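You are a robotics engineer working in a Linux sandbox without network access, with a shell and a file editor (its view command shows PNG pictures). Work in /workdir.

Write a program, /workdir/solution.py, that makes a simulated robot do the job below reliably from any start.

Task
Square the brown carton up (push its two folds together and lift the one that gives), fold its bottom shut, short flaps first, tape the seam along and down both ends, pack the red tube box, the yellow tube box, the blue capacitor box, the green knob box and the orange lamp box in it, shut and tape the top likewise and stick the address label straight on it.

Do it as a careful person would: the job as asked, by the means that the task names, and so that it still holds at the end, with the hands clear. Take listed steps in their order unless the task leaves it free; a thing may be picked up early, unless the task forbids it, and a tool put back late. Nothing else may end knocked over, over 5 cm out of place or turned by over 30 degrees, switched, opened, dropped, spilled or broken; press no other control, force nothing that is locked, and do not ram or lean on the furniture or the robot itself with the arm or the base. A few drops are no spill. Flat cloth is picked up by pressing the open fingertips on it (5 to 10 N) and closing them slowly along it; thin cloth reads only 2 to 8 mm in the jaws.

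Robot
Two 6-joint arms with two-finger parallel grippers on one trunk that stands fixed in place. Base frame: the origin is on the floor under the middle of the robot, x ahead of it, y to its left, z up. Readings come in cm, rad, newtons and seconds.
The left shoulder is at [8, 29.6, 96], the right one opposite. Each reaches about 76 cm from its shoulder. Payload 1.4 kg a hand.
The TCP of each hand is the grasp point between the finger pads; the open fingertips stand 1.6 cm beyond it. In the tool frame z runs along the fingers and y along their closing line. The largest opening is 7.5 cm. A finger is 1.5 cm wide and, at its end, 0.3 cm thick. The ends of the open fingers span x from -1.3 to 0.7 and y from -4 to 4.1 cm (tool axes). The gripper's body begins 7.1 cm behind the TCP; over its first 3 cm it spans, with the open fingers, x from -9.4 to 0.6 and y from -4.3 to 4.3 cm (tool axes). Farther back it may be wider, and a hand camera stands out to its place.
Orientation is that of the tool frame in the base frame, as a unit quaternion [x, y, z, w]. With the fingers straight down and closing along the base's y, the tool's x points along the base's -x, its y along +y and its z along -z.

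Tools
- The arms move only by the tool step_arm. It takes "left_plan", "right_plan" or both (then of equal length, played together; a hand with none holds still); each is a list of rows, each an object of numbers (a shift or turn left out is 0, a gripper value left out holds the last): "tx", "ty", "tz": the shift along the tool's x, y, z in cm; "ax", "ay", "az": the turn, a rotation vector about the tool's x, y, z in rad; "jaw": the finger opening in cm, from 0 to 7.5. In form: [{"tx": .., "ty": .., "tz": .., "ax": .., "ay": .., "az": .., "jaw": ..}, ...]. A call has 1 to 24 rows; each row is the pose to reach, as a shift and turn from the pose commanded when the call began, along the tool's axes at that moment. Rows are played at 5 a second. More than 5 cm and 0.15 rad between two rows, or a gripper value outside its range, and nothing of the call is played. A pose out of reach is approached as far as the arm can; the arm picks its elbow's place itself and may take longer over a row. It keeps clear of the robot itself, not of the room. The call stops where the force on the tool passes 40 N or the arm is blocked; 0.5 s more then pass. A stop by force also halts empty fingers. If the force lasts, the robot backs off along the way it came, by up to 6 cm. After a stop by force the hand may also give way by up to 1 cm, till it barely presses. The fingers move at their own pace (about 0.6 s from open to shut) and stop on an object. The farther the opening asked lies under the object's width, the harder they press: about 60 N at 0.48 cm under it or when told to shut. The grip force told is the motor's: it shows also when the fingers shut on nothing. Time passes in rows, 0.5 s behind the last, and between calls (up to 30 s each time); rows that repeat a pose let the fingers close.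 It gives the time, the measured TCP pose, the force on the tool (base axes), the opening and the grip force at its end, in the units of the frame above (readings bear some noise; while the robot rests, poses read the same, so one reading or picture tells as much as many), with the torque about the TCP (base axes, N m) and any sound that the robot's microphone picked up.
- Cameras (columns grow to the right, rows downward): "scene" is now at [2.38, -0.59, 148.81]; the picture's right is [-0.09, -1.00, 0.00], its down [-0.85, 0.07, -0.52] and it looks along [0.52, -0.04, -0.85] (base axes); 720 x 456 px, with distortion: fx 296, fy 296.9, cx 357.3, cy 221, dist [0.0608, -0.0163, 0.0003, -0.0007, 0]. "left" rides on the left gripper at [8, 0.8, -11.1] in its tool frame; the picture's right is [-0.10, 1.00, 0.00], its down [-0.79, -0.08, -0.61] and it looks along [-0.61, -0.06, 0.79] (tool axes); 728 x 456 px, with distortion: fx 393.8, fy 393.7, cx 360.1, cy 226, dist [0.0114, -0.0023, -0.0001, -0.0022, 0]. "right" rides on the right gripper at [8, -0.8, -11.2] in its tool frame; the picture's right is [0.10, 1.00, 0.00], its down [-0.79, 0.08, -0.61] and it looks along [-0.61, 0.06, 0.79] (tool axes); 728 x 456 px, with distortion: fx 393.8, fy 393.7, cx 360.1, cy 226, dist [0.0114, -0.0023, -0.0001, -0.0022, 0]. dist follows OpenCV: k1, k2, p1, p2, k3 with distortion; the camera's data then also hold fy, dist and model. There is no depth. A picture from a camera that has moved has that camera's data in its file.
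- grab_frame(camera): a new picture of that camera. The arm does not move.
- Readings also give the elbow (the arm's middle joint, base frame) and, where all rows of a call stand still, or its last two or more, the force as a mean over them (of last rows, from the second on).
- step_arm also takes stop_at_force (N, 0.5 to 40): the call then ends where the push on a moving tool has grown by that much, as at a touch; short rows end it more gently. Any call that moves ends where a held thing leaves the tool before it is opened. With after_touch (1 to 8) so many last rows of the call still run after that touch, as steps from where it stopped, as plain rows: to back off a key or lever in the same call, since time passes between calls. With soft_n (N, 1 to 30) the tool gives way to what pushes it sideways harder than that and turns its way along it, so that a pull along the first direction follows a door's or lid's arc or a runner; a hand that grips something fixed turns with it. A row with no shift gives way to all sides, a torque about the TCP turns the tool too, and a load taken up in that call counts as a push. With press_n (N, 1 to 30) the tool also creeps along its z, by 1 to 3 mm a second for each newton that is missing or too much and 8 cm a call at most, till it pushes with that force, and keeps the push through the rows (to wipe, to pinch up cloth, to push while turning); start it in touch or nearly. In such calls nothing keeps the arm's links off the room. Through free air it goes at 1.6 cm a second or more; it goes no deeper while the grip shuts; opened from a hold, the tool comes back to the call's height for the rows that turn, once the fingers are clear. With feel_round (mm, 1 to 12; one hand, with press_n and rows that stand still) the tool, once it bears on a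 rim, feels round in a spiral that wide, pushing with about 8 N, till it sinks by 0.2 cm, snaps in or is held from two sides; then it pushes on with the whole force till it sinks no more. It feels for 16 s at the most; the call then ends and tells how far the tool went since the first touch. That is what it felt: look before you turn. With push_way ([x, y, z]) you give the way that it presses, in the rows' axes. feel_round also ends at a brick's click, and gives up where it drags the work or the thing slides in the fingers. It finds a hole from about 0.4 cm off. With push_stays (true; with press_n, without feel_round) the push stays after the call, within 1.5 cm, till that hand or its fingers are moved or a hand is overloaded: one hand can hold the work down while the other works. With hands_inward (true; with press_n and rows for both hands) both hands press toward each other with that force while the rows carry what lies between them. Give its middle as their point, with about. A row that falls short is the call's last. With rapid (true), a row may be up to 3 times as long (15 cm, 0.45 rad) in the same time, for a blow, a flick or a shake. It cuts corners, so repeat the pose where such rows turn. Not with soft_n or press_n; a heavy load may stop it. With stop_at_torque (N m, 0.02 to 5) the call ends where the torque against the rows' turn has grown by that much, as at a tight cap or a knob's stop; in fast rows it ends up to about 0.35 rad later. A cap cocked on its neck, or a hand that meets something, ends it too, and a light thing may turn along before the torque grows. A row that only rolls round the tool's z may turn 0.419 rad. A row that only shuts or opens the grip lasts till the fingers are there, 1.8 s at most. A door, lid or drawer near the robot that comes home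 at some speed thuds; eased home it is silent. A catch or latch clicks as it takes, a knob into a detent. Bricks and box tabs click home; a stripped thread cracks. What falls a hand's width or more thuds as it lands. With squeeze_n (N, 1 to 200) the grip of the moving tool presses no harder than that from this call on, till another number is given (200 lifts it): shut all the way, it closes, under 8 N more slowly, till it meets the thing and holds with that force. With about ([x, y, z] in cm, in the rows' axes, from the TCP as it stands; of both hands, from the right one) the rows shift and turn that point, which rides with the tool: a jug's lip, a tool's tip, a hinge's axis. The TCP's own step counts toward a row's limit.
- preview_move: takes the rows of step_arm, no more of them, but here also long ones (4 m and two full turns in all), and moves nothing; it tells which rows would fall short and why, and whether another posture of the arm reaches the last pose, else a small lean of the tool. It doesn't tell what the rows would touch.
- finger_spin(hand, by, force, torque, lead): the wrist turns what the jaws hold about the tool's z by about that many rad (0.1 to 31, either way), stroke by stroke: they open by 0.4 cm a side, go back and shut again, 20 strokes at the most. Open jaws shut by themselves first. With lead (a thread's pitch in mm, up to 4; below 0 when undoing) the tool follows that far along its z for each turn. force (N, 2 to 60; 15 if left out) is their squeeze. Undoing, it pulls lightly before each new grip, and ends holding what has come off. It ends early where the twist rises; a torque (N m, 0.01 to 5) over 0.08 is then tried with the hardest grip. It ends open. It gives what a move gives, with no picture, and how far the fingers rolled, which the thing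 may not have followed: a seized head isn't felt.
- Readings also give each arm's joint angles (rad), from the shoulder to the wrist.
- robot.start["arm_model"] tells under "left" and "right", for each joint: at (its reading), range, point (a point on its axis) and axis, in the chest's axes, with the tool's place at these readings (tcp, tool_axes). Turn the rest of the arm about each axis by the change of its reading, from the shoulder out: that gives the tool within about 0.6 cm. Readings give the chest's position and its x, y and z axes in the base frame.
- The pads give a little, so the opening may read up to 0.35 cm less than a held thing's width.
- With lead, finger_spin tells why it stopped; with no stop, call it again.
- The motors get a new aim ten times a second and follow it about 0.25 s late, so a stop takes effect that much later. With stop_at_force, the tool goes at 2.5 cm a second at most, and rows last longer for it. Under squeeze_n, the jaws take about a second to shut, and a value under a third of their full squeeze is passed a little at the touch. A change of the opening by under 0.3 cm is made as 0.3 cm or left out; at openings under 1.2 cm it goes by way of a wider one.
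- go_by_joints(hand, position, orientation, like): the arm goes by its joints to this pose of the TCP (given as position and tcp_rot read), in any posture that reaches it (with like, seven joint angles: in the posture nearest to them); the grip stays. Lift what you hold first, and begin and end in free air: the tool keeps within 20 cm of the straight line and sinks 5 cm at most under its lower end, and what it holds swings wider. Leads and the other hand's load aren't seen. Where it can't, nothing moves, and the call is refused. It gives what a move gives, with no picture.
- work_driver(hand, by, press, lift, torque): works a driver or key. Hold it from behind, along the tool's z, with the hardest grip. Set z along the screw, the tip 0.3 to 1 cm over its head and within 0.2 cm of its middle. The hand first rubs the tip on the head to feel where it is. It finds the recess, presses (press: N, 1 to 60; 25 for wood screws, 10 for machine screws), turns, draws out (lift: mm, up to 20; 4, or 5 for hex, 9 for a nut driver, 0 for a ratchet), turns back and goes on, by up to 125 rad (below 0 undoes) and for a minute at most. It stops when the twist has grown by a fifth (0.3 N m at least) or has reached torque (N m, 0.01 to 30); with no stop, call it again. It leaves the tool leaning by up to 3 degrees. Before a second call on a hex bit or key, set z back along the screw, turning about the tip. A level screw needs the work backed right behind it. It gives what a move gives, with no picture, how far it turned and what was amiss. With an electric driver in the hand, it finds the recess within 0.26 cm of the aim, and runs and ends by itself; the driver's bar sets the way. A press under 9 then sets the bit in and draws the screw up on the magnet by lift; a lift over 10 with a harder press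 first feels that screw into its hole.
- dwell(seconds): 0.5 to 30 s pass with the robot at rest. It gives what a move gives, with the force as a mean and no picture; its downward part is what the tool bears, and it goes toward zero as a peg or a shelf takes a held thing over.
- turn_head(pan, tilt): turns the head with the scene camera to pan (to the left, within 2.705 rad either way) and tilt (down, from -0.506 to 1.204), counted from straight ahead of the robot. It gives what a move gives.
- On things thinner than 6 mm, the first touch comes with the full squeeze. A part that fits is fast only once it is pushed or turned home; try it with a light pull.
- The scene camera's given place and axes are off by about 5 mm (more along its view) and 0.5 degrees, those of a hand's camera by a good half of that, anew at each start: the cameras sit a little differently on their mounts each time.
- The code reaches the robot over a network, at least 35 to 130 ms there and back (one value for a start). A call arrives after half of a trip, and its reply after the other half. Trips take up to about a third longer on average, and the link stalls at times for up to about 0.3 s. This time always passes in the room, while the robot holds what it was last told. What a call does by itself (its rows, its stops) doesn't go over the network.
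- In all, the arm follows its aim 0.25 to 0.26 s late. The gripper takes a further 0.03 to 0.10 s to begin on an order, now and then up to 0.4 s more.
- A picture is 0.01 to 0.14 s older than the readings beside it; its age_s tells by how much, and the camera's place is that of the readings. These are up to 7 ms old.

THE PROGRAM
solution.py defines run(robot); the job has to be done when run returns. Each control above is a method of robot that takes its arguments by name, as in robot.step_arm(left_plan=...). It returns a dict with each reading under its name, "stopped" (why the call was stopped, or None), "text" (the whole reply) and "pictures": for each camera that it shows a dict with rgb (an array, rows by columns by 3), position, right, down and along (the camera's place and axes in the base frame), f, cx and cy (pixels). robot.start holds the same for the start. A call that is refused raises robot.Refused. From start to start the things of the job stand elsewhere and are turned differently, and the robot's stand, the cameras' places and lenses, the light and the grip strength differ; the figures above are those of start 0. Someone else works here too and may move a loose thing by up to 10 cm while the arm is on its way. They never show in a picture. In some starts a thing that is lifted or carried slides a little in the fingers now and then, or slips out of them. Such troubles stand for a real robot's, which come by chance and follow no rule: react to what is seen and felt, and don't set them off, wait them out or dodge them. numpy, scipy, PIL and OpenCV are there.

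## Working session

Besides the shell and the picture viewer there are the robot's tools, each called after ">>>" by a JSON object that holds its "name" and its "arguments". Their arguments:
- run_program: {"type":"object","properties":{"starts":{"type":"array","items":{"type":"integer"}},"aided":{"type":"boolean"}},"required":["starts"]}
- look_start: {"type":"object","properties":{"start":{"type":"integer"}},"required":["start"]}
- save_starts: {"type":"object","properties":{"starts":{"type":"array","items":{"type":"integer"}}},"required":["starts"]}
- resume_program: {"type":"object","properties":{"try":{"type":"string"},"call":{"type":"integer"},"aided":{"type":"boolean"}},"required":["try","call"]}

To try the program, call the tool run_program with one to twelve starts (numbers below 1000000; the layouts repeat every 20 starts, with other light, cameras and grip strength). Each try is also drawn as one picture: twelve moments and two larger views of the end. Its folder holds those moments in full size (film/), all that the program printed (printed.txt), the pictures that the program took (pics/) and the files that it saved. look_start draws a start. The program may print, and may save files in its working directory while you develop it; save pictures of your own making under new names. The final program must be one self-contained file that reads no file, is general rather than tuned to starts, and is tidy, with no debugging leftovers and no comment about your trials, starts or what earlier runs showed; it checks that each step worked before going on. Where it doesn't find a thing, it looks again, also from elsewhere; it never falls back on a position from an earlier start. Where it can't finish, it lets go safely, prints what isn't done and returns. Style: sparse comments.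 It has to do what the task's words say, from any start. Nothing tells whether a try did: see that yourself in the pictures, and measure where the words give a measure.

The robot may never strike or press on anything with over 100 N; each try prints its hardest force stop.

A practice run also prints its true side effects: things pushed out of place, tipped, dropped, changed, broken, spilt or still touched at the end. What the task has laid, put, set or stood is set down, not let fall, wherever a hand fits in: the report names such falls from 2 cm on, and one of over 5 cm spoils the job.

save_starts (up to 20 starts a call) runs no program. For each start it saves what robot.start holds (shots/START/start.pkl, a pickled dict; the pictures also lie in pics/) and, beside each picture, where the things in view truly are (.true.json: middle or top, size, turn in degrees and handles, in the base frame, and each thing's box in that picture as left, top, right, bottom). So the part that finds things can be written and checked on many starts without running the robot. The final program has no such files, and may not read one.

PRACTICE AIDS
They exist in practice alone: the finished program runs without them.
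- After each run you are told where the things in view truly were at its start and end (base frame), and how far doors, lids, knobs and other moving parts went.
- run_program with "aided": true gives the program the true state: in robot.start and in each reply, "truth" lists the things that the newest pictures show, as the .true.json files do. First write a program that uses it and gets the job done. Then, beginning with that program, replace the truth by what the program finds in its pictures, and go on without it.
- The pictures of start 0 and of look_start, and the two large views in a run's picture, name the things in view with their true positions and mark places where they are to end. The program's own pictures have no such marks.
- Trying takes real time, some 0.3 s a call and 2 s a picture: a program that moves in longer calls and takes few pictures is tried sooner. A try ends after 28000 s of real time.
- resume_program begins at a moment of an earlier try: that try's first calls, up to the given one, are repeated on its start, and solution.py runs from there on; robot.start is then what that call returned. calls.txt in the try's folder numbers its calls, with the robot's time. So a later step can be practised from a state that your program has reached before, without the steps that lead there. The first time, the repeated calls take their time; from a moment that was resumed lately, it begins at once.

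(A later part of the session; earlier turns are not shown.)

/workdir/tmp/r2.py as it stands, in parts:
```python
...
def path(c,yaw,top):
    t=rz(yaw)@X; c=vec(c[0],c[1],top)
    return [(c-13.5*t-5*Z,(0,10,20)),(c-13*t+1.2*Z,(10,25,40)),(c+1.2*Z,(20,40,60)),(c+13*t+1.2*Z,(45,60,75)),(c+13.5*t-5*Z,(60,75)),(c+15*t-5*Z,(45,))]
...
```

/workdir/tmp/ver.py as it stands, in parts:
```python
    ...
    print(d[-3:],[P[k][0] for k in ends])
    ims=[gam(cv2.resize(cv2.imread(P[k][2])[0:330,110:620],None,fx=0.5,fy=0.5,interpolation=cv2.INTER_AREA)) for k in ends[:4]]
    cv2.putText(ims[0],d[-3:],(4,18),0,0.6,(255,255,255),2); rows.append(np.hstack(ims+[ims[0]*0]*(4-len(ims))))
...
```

>>> {"name": "run_program", "arguments": {"starts": [500,501,502,505,507,508,510,512,513,515,518,519]}}

```text
start 500: the program ran to its end; ended at 2414 s after 934 calls; force stops 0; side effects: none; picture: runs/089_start500/film.png
truly, at the start (base frame, cm): brown carton middle [46.7, -2.5, 74.2], turned -66.0 degrees; red tube box middle [38.9, 17.9, 76.0], turned -174.0 degrees; brown carton inside top [42.6, -4.3, 82.8], turned -66.0 degrees; yellow tube box middle [38.3, 37.1, 76.0], turned 0.0 degrees; blue capacitor box middle [66.4, 3.7, 75.5], turned -73.0 degrees; green knob box middle [52.2, 28.8, 75.6], turned -81.0 degrees; orange lamp box middle [32.9, -35.1, 75.5], turned -4.0 degrees; address label middle [66.3, 22.7, 81.5], turned -113.0 degrees; brown carton left bottom flap middle [37.1, -2.9, 74.9], turned to 0.0 degrees (shut 90.0, open 0.0); brown carton front bottom flap middle [38.1, -6.2, 74.2], turned to 0.0 degrees (shut 90.0, open 0.0); brown carton left wall middle [45.3, 0.7, 74.9], turned to 2.0 degrees (shut 90.0, open 0.0); brown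 carton left top flap middle [53.6, 4.4, 74.9], turned to 0.0 degrees (shut 90.0, open 0.0); brown carton back bottom flap middle [45.0, -21.8, 75.2], turned to 0.0 degrees (shut 90.0, open 0.0); brown carton front top flap middle [55.3, 1.3, 74.2], turned to 0.0 degrees (shut 90.0, open 0.0); brown carton back wall middle [53.6, -18.0, 75.2], turned to 178.0 degrees (shut 90.0, open 0.0); label feeder middle [70.8, 20.8, 77.7], turned -113.0 degrees
truly, at the end (base frame, cm): green knob box middle [35.6, 2.7, 80.3], turned 18.0 degrees; address label middle [36.4, -3.1, 84.5], turned -163.0 degrees; brown carton right top flap middle [42.8, -9.7, 83.9], turned to 89.9 degrees (shut 90.0, open 0.0); brown carton back top flap middle [36.6, -3.7, 84.3], turned to 90.2 degrees (shut 90.0, open 0.0); brown carton left top flap middle [38.4, 5.5, 83.9], turned to 89.9 degrees (shut 90.0, open 0.0)
truly, parts that move: brown carton left bottom flap turns from 90 (shut) to 0 (open) degrees: 0 at the start, 0 to 119.4 on the way, 89.7 at the end; brown carton front bottom flap turns from 90 (shut) to 0 (open) degrees: 0 at the start, -0.4 to 90.3 on the way, 90.2 at the end; brown carton left wall turns from 90 (shut) to 0 (open) degrees: 2 at the start, 2 to 135 on the way, 87.9 at the end; brown carton left top flap turns from 90 (shut) to 0 (open) degrees: 0 at the start, 0 to 102.6 on the way, 89.9 at the end; brown carton back bottom flap turns from 90 (shut) to 0 (open) degrees: 0 at the start, -0.5 to 90.3 on the way, 90 at the end; brown carton front top flap turns from 90 (shut) to 0 (open) degrees: 0 at the start, -6 to 90.3 on the way, 90.1 at the end; brown carton back wall turns from 90 (shut) to 0 (open) degrees: 178 at the start, 45 to 178 on the way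, 92.1 at the end; brown carton back top flap turns from 90 (shut) to 0 (open) degrees: 0 at the start, -1.7 to 90.3 on the way, 90.2 at the end
Trying again: a long flap does not fold
Done.

start 501: the program ran to its end; ended at 2208 s after 858 calls; force stops 0; side effects: none; picture: runs/089_start501/film.png
truly, at the start (base frame, cm): brown carton middle [41.3, -6.8, 74.2], turned -101.0 degrees; red tube box middle [28.0, 10.0, 76.0], turned -92.0 degrees; brown carton inside top [36.9, -5.9, 82.8], turned -101.0 degrees; yellow tube box middle [43.1, 30.4, 76.0], turned 98.0 degrees; blue capacitor box middle [50.7, 19.7, 75.5], turned 27.0 degrees; green knob box middle [39.7, 21.2, 75.6], turned 49.0 degrees; orange lamp box middle [26.7, -43.4, 75.5], turned -143.0 degrees; address label middle [62.4, 16.6, 81.5], turned -81.0 degrees; brown carton back bottom flap middle [28.8, -21.6, 75.2], turned to 0.0 degrees (shut 90.0, open 0.0); brown carton front bottom flap middle [32.1, -5.0, 74.2], turned to 0.0 degrees (shut 90.0, open 0.0); brown carton back wall middle [38.0, -23.4, 75.2], turned to 178.0 degrees (shut 90.0, open 0.0); brown carton left bottom flap middle [33.1, -1.6, 74.9], turned to 0.0 degrees (shut 90.0, open 0.0); brown carton left wall middle [41.9, -3.3, 74.9], turned to 2.0 degrees (shut 90.0, open 0.0); brown carton back top flap middle [47.2, -25.3, 75.2], turned to 0.0 degrees (shut 90.0, open 0.0); brown carton front top flap middle [50.5, -8.6, 74.2], turned to 0.0 degrees (shut 90.0, open 0.0); brown carton left top flap middle [50.8, -5.1, 74.9], turned to 0.0 degrees (shut 90.0, open 0.0)
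truly, at the end (base frame, cm): brown carton middle [51.8, -10.6, 79.2], turned -66.0 degrees; green knob box middle [38.7, -9.2, 80.3], turned -154.0 degrees; address label middle [40.3, -15.4, 84.5], turned -158.0 degrees; brown carton right top flap middle [47.0, -20.9, 83.9], turned to 89.9 degrees (shut 90.0, open 0.0); brown carton back top flap middle [39.6, -15.2, 84.3], turned to 90.1 degrees (shut 90.0, open 0.0); brown carton front top flap middle [47.8, -12.3, 84.3], turned to 90.1 degrees (shut 90.0, open 0.0); roll of packing paper middle [64.0, 33.8, 89.0], turned -90.0 degrees; brown carton back wall middle [35.6, -16.9, 79.2], turned to 88.0 degrees (shut 90.0, open 0.0); brown carton right wall middle [48.6, -24.9, 79.2], turned to 92.0 degrees (shut 90.0, open 0.0); brown carton left top flap middle [40.4, -6.6, 83.9], turned to 89.9 degrees (shut 90.0, open 0.0)
truly, parts that move: brown carton back bottom flap turns from 90 (shut) to 0 (open) degrees: 0 at the start, 0 to 90.3 on the way, 90 at the end; brown carton front bottom flap turns from 90 (shut) to 0 (open) degrees: 0 at the start, 0 to 90.3 on the way, 90 at the end; brown carton back wall turns from 90 (shut) to 0 (open) degrees: 178 at the start, 45 to 178 on the way, 88 at the end; brown carton left bottom flap turns from 90 (shut) to 0 (open) degrees: 0 at the start, 0 to 120 on the way, 89.8 at the end; brown carton left wall turns from 90 (shut) to 0 (open) degrees: 2 at the start, 2 to 135 on the way, 92 at the end; brown carton back top flap turns from 90 (shut) to 0 (open) degrees: 0 at the start, -2.2 to 90.3 on the way, 90.1 at the end; brown carton front top flap turns from 90 (shut) to 0 (open) degrees: 0 at the start, 0 to 90.3 on the way, 90.1 at the end; brown carton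 left top flap turns from 90 (shut) to 0 (open) degrees: 0 at the start, 0 to 102.9 on the way, 89.9 at the end
Done.

start 502: the program ran to its end; ended at 2170 s after 840 calls; force stops 0; side effects: none; picture: runs/089_start502/film.png
truly, at the start (base frame, cm): brown carton middle [46.0, -6.7, 74.2], turned -81.0 degrees; red tube box middle [45.2, 11.1, 76.0], turned -90.0 degrees; brown carton inside top [41.6, -7.4, 82.8], turned -81.0 degrees; yellow tube box middle [40.9, 19.6, 76.0], turned -120.0 degrees; blue capacitor box middle [56.6, 12.5, 75.5], turned 115.0 degrees; green knob box middle [54.2, 26.8, 75.6], turned -38.0 degrees; orange lamp box middle [41.5, -45.8, 75.5], turned -160.0 degrees; address label middle [75.3, 12.4, 81.5], turned -79.0 degrees; brown carton front bottom flap middle [36.7, -8.1, 74.2], turned to 0.0 degrees (shut 90.0, open 0.0); brown carton left bottom flap middle [36.6, -4.6, 74.9], turned to 0.0 degrees (shut 90.0, open 0.0); brown carton back bottom flap middle [39.2, -24.9, 75.2], turned to 0.0 degrees (shut 90.0, open 0.0); brown carton left wall middle [45.5, -3.2, 74.9], turned to 2.0 degrees (shut 90.0, open 0.0); brown carton back wall middle [48.5, -23.5, 75.2], turned to 178.0 degrees (shut 90.0, open 0.0); brown carton left top flap middle [54.3, -1.9, 74.9], turned to 0.0 degrees (shut 90.0, open 0.0); brown carton front top flap middle [55.3, -5.3, 74.2], turned to 0.0 degrees (shut 90.0, open 0.0); brown carton back top flap middle [57.8, -22.1, 75.2], turned to 0.0 degrees (shut 90.0, open 0.0)
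truly, at the end (base frame, cm): green knob box middle [37.3, -0.9, 80.3], turned 24.0 degrees; address label middle [38.0, -3.7, 84.5], turned -160.0 degrees; brown carton right top flap middle [44.7, -9.5, 83.9], turned to 89.9 degrees (shut 90.0, open 0.0); brown carton back top flap middle [37.4, -3.7, 84.3], turned to 90.1 degrees (shut 90.0, open 0.0); brown carton left top flap middle [38.5, 4.9, 83.9], turned to 89.9 degrees (shut 90.0, open 0.0)
truly, parts that move: brown carton front bottom flap turns from 90 (shut) to 0 (open) degrees: 0 at the start, -0.1 to 90.3 on the way, 90.2 at the end; brown carton left bottom flap turns from 90 (shut) to 0 (open) degrees: 0 at the start, 0 to 120 on the way, 89.8 at the end; brown carton back bottom flap turns from 90 (shut) to 0 (open) degrees: 0 at the start, 0 to 90.3 on the way, 90 at the end; brown carton left wall turns from 90 (shut) to 0 (open) degrees: 2 at the start, 2 to 135 on the way, 92.1 at the end; brown carton back wall turns from 90 (shut) to 0 (open) degrees: 178 at the start, 45 to 178 on the way, 87.9 at the end; brown carton left top flap turns from 90 (shut) to 0 (open) degrees: 0 at the start, 0 to 101.9 on the way, 89.9 at the end; brown carton front top flap turns from 90 (shut) to 0 (open) degrees: 0 at the start, 0 to 90.3 on the way, 90.1 at the end; brown carton back top flap turns from 90 (shut) to 0 (open) degrees: 0 at the start, -1.9 to 90.3 on the way, 90.1 at the end
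Done.

start 505: the program ran to its end; ended at 763 s after 291 calls; force stops 0; side effects: none; picture: runs/089_start505/film.png
truly, at the start (base frame, cm): brown carton middle [42.5, -5.5, 74.2], turned -101.0 degrees; red tube box middle [44.7, 11.7, 76.0], turned -92.0 degrees; brown carton inside top [38.1, -4.6, 82.8], turned -101.0 degrees; yellow tube box middle [35.1, 29.2, 76.0], turned 103.0 degrees; blue capacitor box middle [63.8, 2.7, 75.5], turned -81.0 degrees; green knob box middle [48.4, 18.5, 75.6], turned -82.0 degrees; orange lamp box middle [39.8, -39.3, 75.5], turned 164.0 degrees; address label middle [61.7, 16.5, 81.5], turned -75.0 degrees; brown carton front bottom flap middle [33.3, -3.7, 74.2], turned to 0.0 degrees (shut 90.0, open 0.0); brown carton left bottom flap middle [34.4, -0.3, 74.9], turned to 0.0 degrees (shut 90.0, open 0.0); brown carton back bottom flap middle [30.0, -20.3, 75.2], turned to 0.0 degrees (shut 90.0, open 0.0); brown carton left wall middle [43.2, -2.1, 74.9], turned to 2.0 degrees (shut 90.0, open 0.0); brown carton back wall middle [39.2, -22.2, 75.2], turned to 178.0 degrees (shut 90.0, open 0.0); brown carton left top flap middle [52.0, -3.8, 74.9], turned to 0.0 degrees (shut 90.0, open 0.0); brown carton front top flap middle [51.7, -7.3, 74.2], turned to 0.0 degrees (shut 90.0, open 0.0); brown carton back top flap middle [48.4, -24.0, 75.2], turned to 0.0 degrees (shut 90.0, open 0.0)
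truly, at the end (base frame, cm): brown carton middle [47.8, -7.4, 87.6], turned -46.0 degrees; red tube box middle [35.7, 37.2, 76.0], turned 0.0 degrees; brown carton inside top [54.1, -1.4, 92.1], turned -46.0 degrees; yellow tube box middle [28.5, 36.0, 76.0], turned -179.0 degrees; blue capacitor box middle [55.7, 37.3, 75.5], turned -93.0 degrees; green knob box middle [28.1, 24.4, 75.6], turned 179.0 degrees; orange lamp box middle [28.6, -54.8, 75.5], turned -1.0 degrees; address label middle [61.7, 16.5, 81.5], turned -75.0 degrees; brown carton front bottom flap middle [47.9, -7.4, 97.0], turned to 1.4 degrees (shut 90.0, open 0.0); brown carton left bottom flap middle [46.8, 5.9, 96.6], turned to 5.0 degrees (shut 90.0, open 0.0); brown carton left wall middle [46.6, 6.2, 87.6], turned to 79.4 degrees (shut 90.0, open 0.0); brown carton right bottom flap middle [63.2, -11.0, 96.6], turned to 5.9 degrees (shut 90.0, open 0.0); brown carton back bottom flap middle [62.3, 2.3, 97.0], turned to -1.3 degrees (shut 90.0, open 0.0); roll of packing paper middle [69.0, 33.8, 89.0], turned -90.0 degrees
truly, parts that move: brown carton front bottom flap turns from 90 (shut) to 0 (open) degrees: 0 at the start, -0.7 to 1.4 on the way, 1.4 at the end; brown carton left bottom flap turns from 90 (shut) to 0 (open) degrees: 0 at the start, 0 to 15.8 on the way, 5 at the end; brown carton back bottom flap turns from 90 (shut) to 0 (open) degrees: 0 at the start, -1.5 to 0 on the way, -1.3 at the end; brown carton left wall turns from 90 (shut) to 0 (open) degrees: 2 at the start, 2 to 135 on the way, 79.4 at the end; brown carton back wall turns from 90 (shut) to 0 (open) degrees: 178 at the start, 45 to 178 on the way, 100.6 at the end; brown carton left top flap turns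 from 90 (shut) to 0 (open) degrees: 0 at the start, 0 to 0 on the way, -0 at the end; brown carton front top flap turns from 90 (shut) to 0 (open) degrees: 0 at the start, -1.8 to 1.1 on the way, -0.7 at the end; brown carton back top flap turns from 90 (shut) to 0 (open) degrees: 0 at the start, 0 to 0.6 on the way, 0.5 at the end
Trying again: the carton does not slide
Trying again: the carton is not inverted as it should be
Trying again: the carton is not inverted as it should be
Stopped: the carton is not inverted as it should be. Not done: shut and tape its bottom, stand it upright, pack the boxes, shut and tape its top, put the tape gun back, stick the label on.

start 507: the program ran to its end; ended at 2292 s after 892 calls; force stops 0; side effects: none; picture: runs/089_start507/film.png
truly, at the start (base frame, cm): brown carton middle [39.8, -6.1, 74.2], turned -4.0 degrees; red tube box middle [52.2, 20.2, 76.0], turned -85.0 degrees; brown carton inside top [39.5, -10.6, 82.8], turned -4.0 degrees; yellow tube box middle [39.6, 21.1, 76.0], turned -142.0 degrees; blue capacitor box middle [51.1, 12.8, 75.5], turned -87.0 degrees; green knob box middle [36.3, 35.8, 75.6], turned 76.0 degrees; orange lamp box middle [40.0, -27.8, 75.5], turned 156.0 degrees; address label middle [62.3, 16.4, 81.5], turned -95.0 degrees; brown carton left bottom flap middle [35.6, -14.8, 74.9], turned to 0.0 degrees (shut 90.0, open 0.0); brown carton left wall middle [36.3, -5.9, 74.9], turned to 2.0 degrees (shut 90.0, open 0.0); brown carton front bottom flap middle [39.1, -15.5, 74.2], turned to 0.0 degrees (shut 90.0, open 0.0); brown carton left top flap middle [37.0, 3.1, 74.9], turned to 0.0 degrees (shut 90.0, open 0.0); brown carton front top flap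 middle [40.5, 3.2, 74.2], turned to 0.0 degrees (shut 90.0, open 0.0); brown carton back bottom flap middle [56.0, -16.8, 75.2], turned to 0.0 degrees (shut 90.0, open 0.0); brown carton back wall middle [56.8, -7.4, 75.2], turned to 178.0 degrees (shut 90.0, open 0.0); brown carton back top flap middle [57.5, 1.9, 75.2], turned to 0.0 degrees (shut 90.0, open 0.0)
truly, at the end (base frame, cm): green knob box middle [37.6, -5.8, 80.3], turned -164.0 degrees; address label middle [38.8, -10.4, 84.5], turned -165.0 degrees; brown carton right top flap middle [44.1, -17.5, 83.9], turned to 89.9 degrees (shut 90.0, open 0.0); brown carton back top flap middle [38.1, -11.3, 84.3], turned to 90.1 degrees (shut 90.0, open 0.0); brown carton front top flap middle [46.4, -8.4, 84.3], turned to 90.1 degrees (shut 90.0, open 0.0); brown carton back wall middle [33.9, -12.4, 79.2], turned to 92.2 degrees (shut 90.0, open 0.0); brown carton left top flap middle [40.4, -2.2, 83.9], turned to 89.9 degrees (shut 90.0, open 0.0)
truly, parts that move: brown carton left bottom flap turns from 90 (shut) to 0 (open) degrees: 0 at the start, 0 to 120 on the way, 89.7 at the end; brown carton left wall turns from 90 (shut) to 0 (open) degrees: 2 at the start, 2 to 135 on the way, 87.8 at the end; brown carton front bottom flap turns from 90 (shut) to 0 (open) degrees: 0 at the start, 0 to 90.3 on the way, 90.1 at the end; brown carton left top flap turns from 90 (shut) to 0 (open) degrees: 0 at the start, 0 to 102.9 on the way, 89.9 at the end; brown carton front top flap turns from 90 (shut) to 0 (open) degrees: 0 at the start, -5.7 to 90.3 on the way, 90.1 at the end; brown carton back bottom flap turns from 90 (shut) to 0 (open) degrees: 0 at the start, 0 to 90.3 on the way, 90 at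 the end; brown carton back wall turns from 90 (shut) to 0 (open) degrees: 178 at the start, 45 to 178 on the way, 92.2 at the end; brown carton back top flap turns from 90 (shut) to 0 (open) degrees: 0 at the start, -0.6 to 90.3 on the way, 90.1 at the end
Done.

start 508: the program ran to its end; ended at 2456 s after 942 calls; force stops 0; side effects: none; picture: runs/089_start508/film.png
truly, at the start (base frame, cm): brown carton middle [27.7, -4.7, 74.2], turned -96.0 degrees; red tube box middle [19.4, 22.0, 76.0], turned -164.0 degrees; brown carton inside top [23.3, -4.2, 82.8], turned -96.0 degrees; yellow tube box middle [40.4, 16.0, 76.0], turned -150.0 degrees; blue capacitor box middle [47.4, -2.1, 75.5], turned 1.0 degrees; green knob box middle [40.2, 27.1, 75.6], turned -119.0 degrees; orange lamp box middle [22.1, -46.2, 75.5], turned -176.0 degrees; address label middle [52.5, 18.1, 81.5], turned -98.0 degrees; brown carton left wall middle [28.1, -1.2, 74.9], turned to 2.0 degrees (shut 90.0, open 0.0); brown carton back wall middle [25.9, -21.6, 75.2], turned to 178.0 degrees (shut 90.0, open 0.0); brown carton back top flap middle [35.3, -22.6, 75.2], turned to 0.0 degrees (shut 90.0, open 0.0); brown carton left top flap middle [37.0, -2.1, 74.9], turned to 0.0 degrees (shut 90.0, open 0.0); brown carton left bottom flap middle [19.1, -0.3, 74.9], turned to 0.0 degrees (shut 90.0, open 0.0); brown carton front top flap middle [37.0, -5.7, 74.2], turned to 0.0 degrees (shut 90.0, open 0.0); brown carton back bottom flap middle [16.6, -20.6, 75.2], turned to 0.0 degrees (shut 90.0, open 0.0); brown carton front bottom flap middle [18.4, -3.7, 74.2], turned to 0.0 degrees (shut 90.0, open 0.0)
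truly, at the end (base frame, cm): brown carton middle [49.4, -2.9, 79.2], turned -66.0 degrees; green knob box middle [36.5, -3.1, 80.3], turned 25.0 degrees; address label middle [38.3, -7.5, 84.5], turned -156.0 degrees; roll of packing paper middle [54.0, 33.8, 89.0], turned -90.0 degrees; brown carton right top flap middle [44.8, -13.3, 83.9], turned to 89.7 degrees (shut 90.0, open 0.0); brown carton back top flap middle [37.3, -7.7, 84.3], turned to 90.0 degrees (shut 90.0, open 0.0); brown carton front top flap middle [45.5, -4.6, 84.3], turned to 89.9 degrees (shut 90.0, open 0.0); brown carton back wall middle [33.4, -9.4, 79.2], turned to 88.0 degrees (shut 90.0, open 0.0)
truly, parts that move: brown carton left wall turns from 90 (shut) to 0 (open) degrees: 2 at the start, 2 to 135 on the way, 92 at the end; brown carton back wall turns from 90 (shut) to 0 (open) degrees: 178 at the start, 45 to 178 on the way, 88 at the end; brown carton back top flap turns from 90 (shut) to 0 (open) degrees: 0 at the start, -1.3 to 90.3 on the way, 90 at the end; brown carton left top flap turns from 90 (shut) to 0 (open) degrees: 0 at the start, 0 to 102.9 on the way, 89.7 at the end; brown carton left bottom flap turns from 90 (shut) to 0 (open) degrees: 0 at the start, 0 to 120.1 on the way, 89.7 at the end; brown carton front top flap turns from 90 (shut) to 0 (open) degrees: 0 at the start, -6.4 to 90.2 on the way, 89.9 at the end; brown carton back bottom flap turns from 90 (shut) to 0 (open) degrees: 0 at the start, 0 to 90.3 on the way, 90 at the end; brown carton front bottom flap turns from 90 (shut) to 0 (open) degrees: 0 at the start, -0.8 to 90.3 on the way, 90.2 at the end
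Done.

start 510: the program ran to its end; ended at 2145 s after 832 calls; force stops 0; side effects: none; picture: runs/089_start510/film.png
truly, at the start (base frame, cm): brown carton middle [49.0, -0.7, 74.2], turned -90.0 degrees; red tube box middle [36.5, 17.1, 76.0], turned -71.0 degrees; brown carton inside top [44.5, -0.7, 82.8], turned -90.0 degrees; yellow tube box middle [49.8, 18.7, 76.0], turned -156.0 degrees; blue capacitor box middle [56.7, 34.2, 75.5], turned 75.0 degrees; green knob box middle [59.4, 24.4, 75.6], turned -100.0 degrees; orange lamp box middle [38.5, -36.7, 75.5], turned -170.0 degrees; address label middle [68.5, 20.8, 81.5], turned -90.0 degrees; brown carton left bottom flap middle [40.0, 2.8, 74.9], turned to 0.0 degrees (shut 90.0, open 0.0); brown carton front bottom flap middle [39.6, -0.7, 74.2], turned to 0.0 degrees (shut 90.0, open 0.0); brown carton left wall middle [49.0, 2.8, 74.9], turned to 2.0 degrees (shut 90.0, open 0.0); brown carton back bottom flap middle [39.6, -17.7, 75.2], turned to 0.0 degrees (shut 90.0, open 0.0); brown carton left top flap middle [58.0, 2.8, 74.9], turned to 0.0 degrees (shut 90.0, open 0.0); brown carton back wall middle [49.0, -17.7, 75.2], turned to 178.0 degrees (shut 90.0, open 0.0); brown carton front top flap middle [58.4, -0.7, 74.2], turned to 0.0 degrees (shut 90.0, open 0.0); brown carton back top flap middle [58.4, -17.7, 75.2], turned to 0.0 degrees (shut 90.0, open 0.0)
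truly, at the end (base frame, cm): green knob box middle [36.2, 1.8, 80.3], turned 19.0 degrees; address label middle [38.2, -3.8, 84.5], turned -161.0 degrees; brown carton right top flap middle [43.7, -10.1, 83.9], turned to 89.9 degrees (shut 90.0, open 0.0); brown carton back top flap middle [37.1, -4.2, 84.3], turned to 90.2 degrees (shut 90.0, open 0.0); brown carton right wall middle [45.1, -14.2, 79.2], turned to 89.3 degrees (shut 90.0, open 0.0); brown carton left top flap middle [38.7, 4.8, 83.9], turned to 89.9 degrees (shut 90.0, open 0.0); brown carton front top flap middle [45.3, -1.2, 84.3], turned to 90.1 degrees (shut 90.0, open 0.0)
truly, parts that move: brown carton left bottom flap turns from 90 (shut) to 0 (open) degrees: 0 at the start, 0 to 119.2 on the way, 89.8 at the end; brown carton front bottom flap turns from 90 (shut) to 0 (open) degrees: 0 at the start, 0 to 90.3 on the way, 90.1 at the end; brown carton left wall turns from 90 (shut) to 0 (open) degrees: 2 at the start, 2 to 135 on the way, 89.3 at the end; brown carton back bottom flap turns from 90 (shut) to 0 (open) degrees: 0 at the start, 0 to 90.3 on the way, 90 at the end; brown carton left top flap turns from 90 (shut) to 0 (open) degrees: 0 at the start, 0 to 102.9 on the way, 89.9 at the end; brown carton back wall turns from 90 (shut) to 0 (open) degrees: 178 at the start, 45 to 178 on the way, 90.7 at the end; brown carton front top flap turns from 90 (shut) to 0 (open) degrees: 0 at the start, -4.7 to 90.3 on the way, 90.1 at the end; brown carton back top flap turns from 90 (shut) to 0 (open) degrees: 0 at the start, -1.6 to 90.3 on the way, 90.2 at the end
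Done.

start 512: the program ran to its end; ended at 2282 s after 906 calls; force stops 0; side effects: none; picture: runs/089_start512/film.png
truly, at the start (base frame, cm): brown carton middle [44.0, -5.7, 74.2], turned -90.0 degrees; red tube box middle [30.8, 22.3, 76.0], turned -169.0 degrees; brown carton inside top [39.5, -5.7, 82.8], turned -90.0 degrees; yellow tube box middle [40.3, 26.8, 76.0], turned 24.0 degrees; blue capacitor box middle [48.5, 13.0, 75.5], turned -57.0 degrees; green knob box middle [53.4, 29.7, 75.6], turned 155.0 degrees; orange lamp box middle [33.5, -41.7, 75.5], turned -170.0 degrees; address label middle [63.5, 15.8, 81.5], turned -90.0 degrees; brown carton front bottom flap middle [34.6, -5.7, 74.2], turned to 0.0 degrees (shut 90.0, open 0.0); brown carton back bottom flap middle [34.6, -22.7, 75.2], turned to 0.0 degrees (shut 90.0, open 0.0); brown carton left bottom flap middle [35.0, -2.2, 74.9], turned to 0.0 degrees (shut 90.0, open 0.0); brown carton back wall middle [44.0, -22.7, 75.2], turned to 178.0 degrees (shut 90.0, open 0.0); brown carton left wall middle [44.0, -2.2, 74.9], turned to 2.0 degrees (shut 90.0, open 0.0); brown carton front top flap middle [53.4, -5.7, 74.2], turned to 0.0 degrees (shut 90.0, open 0.0); brown carton left top flap middle [53.0, -2.2, 74.9], turned to 0.0 degrees (shut 90.0, open 0.0); brown carton back top flap middle [53.4, -22.7, 75.2], turned to 0.0 degrees (shut 90.0, open 0.0)
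truly, at the end (base frame, cm): green knob box middle [39.6, -8.7, 80.3], turned -161.0 degrees; address label middle [41.2, -12.7, 84.5], turned -161.0 degrees; brown carton right top flap middle [46.8, -18.9, 83.9], turned to 89.9 degrees (shut 90.0, open 0.0); brown carton back top flap middle [40.1, -12.8, 84.3], turned to 90.1 degrees (shut 90.0, open 0.0); brown carton front top flap middle [48.4, -10.0, 84.3], turned to 90.1 degrees (shut 90.0, open 0.0); brown carton back wall middle [36.0, -14.2, 79.2], turned to 90.0 degrees (shut 90.0, open 0.0); brown carton left top flap middle [41.7, -4.0, 83.9], turned to 89.9 degrees (shut 90.0, open 0.0)
truly, parts that move: brown carton front bottom flap turns from 90 (shut) to 0 (open) degrees: 0 at the start, 0 to 90.3 on the way, 90.2 at the end; brown carton back bottom flap turns from 90 (shut) to 0 (open) degrees: 0 at the start, 0 to 90.3 on the way, 90 at the end; brown carton left bottom flap turns from 90 (shut) to 0 (open) degrees: 0 at the start, 0 to 118.5 on the way, 89.8 at the end; brown carton back wall turns from 90 (shut) to 0 (open) degrees: 178 at the start, 45 to 178 on the way, 90 at the end; brown carton left wall turns from 90 (shut) to 0 (open) degrees: 2 at the start, 2 to 135 on the way, 90 at the end; brown carton front top flap turns from 90 (shut) to 0 (open) degrees: 0 at the start, -5.9 to 90.3 on the way, 90.1 at the end; brown carton left top flap turns from 90 (shut) to 0 (open) degrees: 0 at the start, 0 to 102.6 on the way, 89.9 at the end; brown carton back top flap turns from 90 (shut) to 0 (open) degrees: 0 at the start, -1 to 90.3 on the way, 90.1 at the end
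Trying again: stopped in row 1 (left hand): the held thing left the tool; the commanded pose is now the measured one
Done.

start 513: the program ran to its end; ended at 2136 s after 826 calls; force stops 0; side effects: none; picture: runs/089_start513/film.png
truly, at the start (base frame, cm): brown carton middle [37.8, -2.9, 74.2], turned -84.0 degrees; red tube box middle [30.0, 17.6, 76.0], turned 88.0 degrees; brown carton inside top [33.3, -3.4, 82.8], turned -84.0 degrees; yellow tube box middle [35.9, 30.7, 76.0], turned -95.0 degrees; blue capacitor box middle [31.1, 38.9, 75.5], turned -30.0 degrees; green knob box middle [48.5, 19.4, 75.6], turned 7.0 degrees; orange lamp box middle [27.5, -36.8, 75.5], turned -152.0 degrees; address label middle [59.5, 25.1, 81.5], turned -115.0 degrees; brown carton front bottom flap middle [28.4, -3.9, 74.2], turned to 0.0 degrees (shut 90.0, open 0.0); brown carton left bottom flap middle [28.5, -0.4, 74.9], turned to 0.0 degrees (shut 90.0, open 0.0); brown carton left wall middle [37.4, 0.6, 74.9], turned to 2.0 degrees (shut 90.0, open 0.0); brown carton back bottom flap middle [30.3, -20.8, 75.2], turned to 0.0 degrees (shut 90.0, open 0.0); brown carton back wall middle [39.6, -19.8, 75.2], turned to 178.0 degrees (shut 90.0, open 0.0); brown carton front top flap middle [47.1, -1.9, 74.2], turned to 0.0 degrees (shut 90.0, open 0.0); brown carton left top flap middle [46.3, 1.5, 74.9], turned to 0.0 degrees (shut 90.0, open 0.0); brown carton back top flap middle [48.9, -18.8, 75.2], turned to 0.0 degrees (shut 90.0, open 0.0)
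truly, at the end (base frame, cm): green knob box middle [36.3, 2.0, 80.3], turned -162.0 degrees; orange lamp box middle [43.4, -4.7, 76.2], turned -162.0 degrees; address label middle [35.9, -3.3, 84.5], turned -164.0 degrees; roll of packing paper middle [64.0, 38.8, 89.0], turned -90.0 degrees; brown carton left top flap middle [38.6, 5.5, 83.9], turned to 89.9 degrees (shut 90.0, open 0.0); brown carton right top flap middle [42.8, -9.6, 83.9], turned to 89.9 degrees (shut 90.0, open 0.0); brown carton left wall middle [37.2, 9.6, 79.2], turned to 87.8 degrees (shut 90.0, open 0.0); brown carton back top flap middle [36.6, -3.6, 84.3], turned to 90.2 degrees (shut 90.0, open 0.0); brown carton right wall middle [44.2, -13.7, 79.2], turned to 87.8 degrees (shut 90.0, open 0.0)
truly, parts that move: brown carton front bottom flap turns from 90 (shut) to 0 (open) degrees: 0 at the start, 0 to 90.3 on the way, 90 at the end; brown carton left bottom flap turns from 90 (shut) to 0 (open) degrees: 0 at the start, 0 to 120.1 on the way, 89.7 at the end; brown carton left wall turns from 90 (shut) to 0 (open) degrees: 2 at the start, 2 to 135 on the way, 87.8 at the end; brown carton back bottom flap turns from 90 (shut) to 0 (open) degrees: 0 at the start, 0 to 90.3 on the way, 90 at the end; brown carton back wall turns from 90 (shut) to 0 (open) degrees: 178 at the start, 45 to 178 on the way, 92.2 at the end; brown carton front top flap turns from 90 (shut) to 0 (open) degrees: 0 at the start, 0 to 90.3 on the way, 90.1 at the end; brown carton left top flap turns from 90 (shut) to 0 (open) degrees: 0 at the start, 0 to 100 on the way, 89.9 at the end; brown carton back top flap turns from 90 (shut) to 0 (open) degrees: 0 at the start, 0 to 90.3 on the way, 90.2 at the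 end
Trying again: the fingers missed the green box
Done.

start 515: the program ran to its end; ended at 2361 s after 926 calls; force stops 0; side effects: none; picture: runs/089_start515/film.png
truly, at the start (base frame, cm): brown carton middle [31.9, -5.7, 74.2], turned -96.0 degrees; red tube box middle [28.7, 11.5, 76.0], turned 86.0 degrees; brown carton inside top [27.4, -5.2, 82.8], turned -96.0 degrees; yellow tube box middle [24.4, 23.5, 76.0], turned -107.0 degrees; blue capacitor box middle [51.3, -7.0, 75.5], turned 157.0 degrees; green knob box middle [41.8, 19.9, 75.6], turned -126.0 degrees; orange lamp box middle [26.5, -46.9, 75.5], turned -166.0 degrees; address label middle [53.4, 13.5, 81.5], turned -76.0 degrees; brown carton left wall middle [32.2, -2.2, 74.9], turned to 2.0 degrees (shut 90.0, open 0.0); brown carton left bottom flap middle [23.3, -1.2, 74.9], turned to 0.0 degrees (shut 90.0, open 0.0); brown carton left top flap middle [41.2, -3.2, 74.9], turned to 0.0 degrees (shut 90.0, open 0.0); brown carton front bottom flap middle [22.5, -4.7, 74.2], turned to 0.0 degrees (shut 90.0, open 0.0); brown carton back bottom flap middle [20.7, -21.6, 75.2], turned to 0.0 degrees (shut 90.0, open 0.0); brown carton back wall middle [30.1, -22.6, 75.2], turned to 178.0 degrees (shut 90.0, open 0.0); brown carton front top flap middle [41.2, -6.7, 74.2], turned to 0.0 degrees (shut 90.0, open 0.0); brown carton back top flap middle [39.4, -23.6, 75.2], turned to 0.0 degrees (shut 90.0, open 0.0)
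truly, at the end (base frame, cm): green knob box middle [42.2, -10.8, 81.2], turned 109.0 degrees; address label middle [37.8, -16.9, 84.5], turned -164.0 degrees; brown carton right top flap middle [44.2, -23.8, 83.9], turned to 89.8 degrees (shut 90.0, open 0.0); brown carton back top flap middle [37.7, -17.7, 84.3], turned to 90.1 degrees (shut 90.0, open 0.0); brown carton front top flap middle [46.0, -14.9, 84.3], turned to 90.1 degrees (shut 90.0, open 0.0); roll of packing paper middle [59.0, 33.8, 89.0], turned -90.0 degrees; brown carton left top flap middle [39.5, -8.8, 83.9], turned to 89.8 degrees (shut 90.0, open 0.0); brown carton back wall middle [33.6, -19.0, 79.2], turned to 90.8 degrees (shut 90.0, open 0.0); red tape gun middle [38.6, -48.8, 76.9], turned 10.0 degrees
truly, parts that move: brown carton left wall turns from 90 (shut) to 0 (open) degrees: 2 at the start, 2 to 135 on the way, 89.2 at the end; brown carton left bottom flap turns from 90 (shut) to 0 (open) degrees: 0 at the start, 0 to 120.1 on the way, 89.7 at the end; brown carton left top flap turns from 90 (shut) to 0 (open) degrees: 0 at the start, 0 to 91 on the way, 89.8 at the end; brown carton front bottom flap turns from 90 (shut) to 0 (open) degrees: 0 at the start, 0 to 90.3 on the way, 90.2 at the end; brown carton back bottom flap turns from 90 (shut) to 0 (open) degrees: 0 at the start, 0 to 90.3 on the way, 90 at the end; brown carton back wall turns from 90 (shut) to 0 (open) degrees: 178 at the start, 45 to 178 on the way, 90.8 at the end; brown carton front top flap turns from 90 (shut) to 0 (open) degrees: 0 at the start, -6.3 to 90.3 on the way, 90.1 at the end; brown carton back top flap turns from 90 (shut) to 0 (open) degrees: 0 at the start, -4 to 90.3 on the way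, 90.1 at the end
Trying again: a long flap does not fold
Done.

start 518: the program ran to its end; ended at 2326 s after 918 calls; force stops 0; side effects: none; picture: runs/089_start518/film.png
truly, at the start (base frame, cm): brown carton middle [49.3, 1.7, 74.2], turned -90.0 degrees; red tube box middle [34.5, 21.2, 76.0], turned 175.0 degrees; brown carton inside top [44.8, 1.7, 82.8], turned -90.0 degrees; yellow tube box middle [45.1, 29.9, 76.0], turned 66.0 degrees; blue capacitor box middle [69.2, 3.3, 75.5], turned -178.0 degrees; green knob box middle [44.0, 21.6, 75.6], turned 80.0 degrees; orange lamp box middle [38.5, -36.7, 75.5], turned -170.0 degrees; address label middle [68.5, 20.8, 81.5], turned -90.0 degrees; brown carton left bottom flap middle [40.3, 5.2, 74.9], turned to 0.0 degrees (shut 90.0, open 0.0); brown carton left wall middle [49.3, 5.2, 74.9], turned to 2.0 degrees (shut 90.0, open 0.0); brown carton front bottom flap middle [39.9, 1.7, 74.2], turned to 0.0 degrees (shut 90.0, open 0.0); brown carton back bottom flap middle [39.9, -15.3, 75.2], turned to 0.0 degrees (shut 90.0, open 0.0); brown carton right bottom flap middle [40.3, -18.8, 74.5], turned to -0.0 degrees (shut 90.0, open 0.0); brown carton left top flap middle [58.3, 5.2, 74.9], turned to 0.0 degrees (shut 90.0, open 0.0); brown carton back wall middle [49.3, -15.3, 75.2], turned to 178.0 degrees (shut 90.0, open 0.0); brown carton front top flap middle [58.7, 1.7, 74.2], turned to 0.0 degrees (shut 90.0, open 0.0)
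truly, at the end (base frame, cm): green knob box middle [36.5, 0.1, 80.3], turned -161.0 degrees; address label middle [37.2, -3.2, 84.5], turned -164.0 degrees; brown carton right top flap middle [42.8, -9.7, 83.9], turned to 89.9 degrees (shut 90.0, open 0.0); brown carton back top flap middle [36.6, -3.6, 84.3], turned to 90.2 degrees (shut 90.0, open 0.0); brown carton right wall middle [44.2, -13.8, 79.2], turned to 87.8 degrees (shut 90.0, open 0.0); brown carton left top flap middle [38.6, 5.5, 83.9], turned to 89.9 degrees (shut 90.0, open 0.0)
truly, parts that move: brown carton left bottom flap turns from 90 (shut) to 0 (open) degrees: 0 at the start, 0 to 119.7 on the way, 89.8 at the end; brown carton left wall turns from 90 (shut) to 0 (open) degrees: 2 at the start, 2 to 135 on the way, 87.8 at the end; brown carton front bottom flap turns from 90 (shut) to 0 (open) degrees: 0 at the start, 0 to 90.3 on the way, 90.1 at the end; brown carton back bottom flap turns from 90 (shut) to 0 (open) degrees: 0 at the start, 0 to 90.3 on the way, 90 at the end; brown carton right bottom flap turns from 90 (shut) to 0 (open) degrees: -0 at the start, -0 to 118.7 on the way, 89.7 at the end; brown carton left top flap turns from 90 (shut) to 0 (open) degrees: 0 at the start, 0 to 94.2 on the way, 89.9 at the end; brown carton back wall turns from 90 (shut) to 0 (open) degrees: 178 at the start, 45 to 178 on the way, 92.2 at the end; brown carton front top flap turns from 90 (shut) to 0 (open) degrees: 0 at the start, -5.5 to 90.3 on the way, 90.1 at the end
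Trying again: the fingers missed the blue box
Done.

start 519: the program ran to its end; ended at 2317 s after 888 calls; force stops 0; side effects: none; picture: runs/089_start519/film.png
truly, at the start (base frame, cm): brown carton middle [51.4, 0.6, 74.2], turned -106.0 degrees; red tube box middle [40.7, 24.1, 76.0], turned -102.0 degrees; brown carton inside top [47.1, 1.9, 82.8], turned -106.0 degrees; yellow tube box middle [42.7, 33.8, 76.0], turned 138.0 degrees; blue capacitor box middle [54.5, 23.5, 75.5], turned 2.0 degrees; green knob box middle [56.0, 37.4, 75.6], turned -30.0 degrees; orange lamp box middle [39.3, -36.2, 75.5], turned -174.0 degrees; address label middle [68.3, 29.6, 81.5], turned -89.0 degrees; brown carton back bottom flap middle [37.7, -13.1, 75.2], turned to 0.0 degrees (shut 90.0, open 0.0); brown carton left bottom flap middle [43.7, 6.5, 74.9], turned to 0.0 degrees (shut 90.0, open 0.0); brown carton right bottom flap middle [37.1, -16.6, 74.5], turned to -0.0 degrees (shut 90.0, open 0.0); brown carton front bottom flap middle [42.4, 3.2, 74.2], turned to 0.0 degrees (shut 90.0, open 0.0); brown carton left wall middle [52.4, 4.0, 74.9], turned to 2.0 degrees (shut 90.0, open 0.0); brown carton back wall middle [46.7, -15.7, 75.2], turned to 178.0 degrees (shut 90.0, open 0.0); brown carton left top flap middle [61.0, 1.5, 74.9], turned to 0.0 degrees (shut 90.0, open 0.0); brown carton back top flap middle [55.7, -18.3, 75.2], turned to 0.0 degrees (shut 90.0, open 0.0)
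truly, at the end (base frame, cm): green knob box middle [36.2, 1.8, 80.3], turned 17.0 degrees; address label middle [37.7, -3.0, 84.5], turned -163.0 degrees; brown carton right top flap middle [43.1, -9.9, 83.9], turned to 89.9 degrees (shut 90.0, open 0.0); brown carton left top flap middle [38.8, 5.2, 83.9], turned to 89.9 degrees (shut 90.0, open 0.0); brown carton back top flap middle [36.9, -3.8, 84.3], turned to 90.1 degrees (shut 90.0, open 0.0); brown carton left wall middle [37.4, 9.3, 79.2], turned to 88.2 degrees (shut 90.0, open 0.0)
truly, parts that move: brown carton back bottom flap turns from 90 (shut) to 0 (open) degrees: 0 at the start, 0 to 90.3 on the way, 90 at the end; brown carton left bottom flap turns from 90 (shut) to 0 (open) degrees: 0 at the start, 0 to 120.9 on the way, 89.7 at the end; brown carton right bottom flap turns from 90 (shut) to 0 (open) degrees: -0 at the start, -0 to 118.2 on the way, 89.7 at the end; brown carton front bottom flap turns from 90 (shut) to 0 (open) degrees: 0 at the start, -2.5 to 90.3 on the way, 90.2 at the end; brown carton left wall turns from 90 (shut) to 0 (open) degrees: 2 at the start, 2 to 135 on the way, 88.2 at the end; brown carton back wall turns from 90 (shut) to 0 (open) degrees: 178 at the start, 45 to 178 on the way, 91.8 at the end; brown carton left top flap turns from 90 (shut) to 0 (open) degrees: 0 at the start, -0.1 to 98.4 on the way, 89.9 at the end; brown carton back top flap turns from 90 (shut) to 0 (open) degrees: 0 at the start, -1.2 to 90.3 on the way, 90.1 at the end
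Done.
```

```bash
cd /workdir; cmp solution.py old/final_089.py && echo same; sed -i 's/^    ims=\[gam(cv2.resize/    if len(ends)<4: continue\n&/' tmp/ver.py; python3 tmp/ver.py 089
```

```text
same
500 [444, 537, 798, 893]
501 [351, 444, 709, 804]
502 [349, 442, 707, 801]
505 []
507 [374, 468, 742, 837]
508 [395, 488, 771, 884]
510 [331, 425, 696, 791]
512 [373, 466, 757, 852]
513 [336, 429, 692, 787]
515 [418, 498, 791, 872]
518 [415, 507, 781, 876]
519 [387, 478, 754, 849]
```

```bash
cd /workdir; cmp solution.py old/final_089.py && echo same; python3 - <<'E'
import cv2,numpy as np,glob,os
fs=sorted(glob.glob('runs/089_start505/pics/*_scene.png'),key=lambda f:int(os.path.basename(f).split('_')[0]))[-12:]; ims=[]
for f in fs:
    n=os.path.basename(f)[:-4]; im=cv2.imread(f)
    im=cv2.resize(im[70:340,200:540],(400,318),interpolation=cv2.INTER_CUBIC)
    im=(255*(im/255.)**0.75).astype(np.uint8); cv2.putText(im,n,(4,18),0,0.6,(255,255,255),2); ims.append(im)
cv2.imwrite('tmp/f2.png',np.vstack([np.hstack(ims[k:k+4]) for k in range(0,12,4)]))
E
```

```text
same
```

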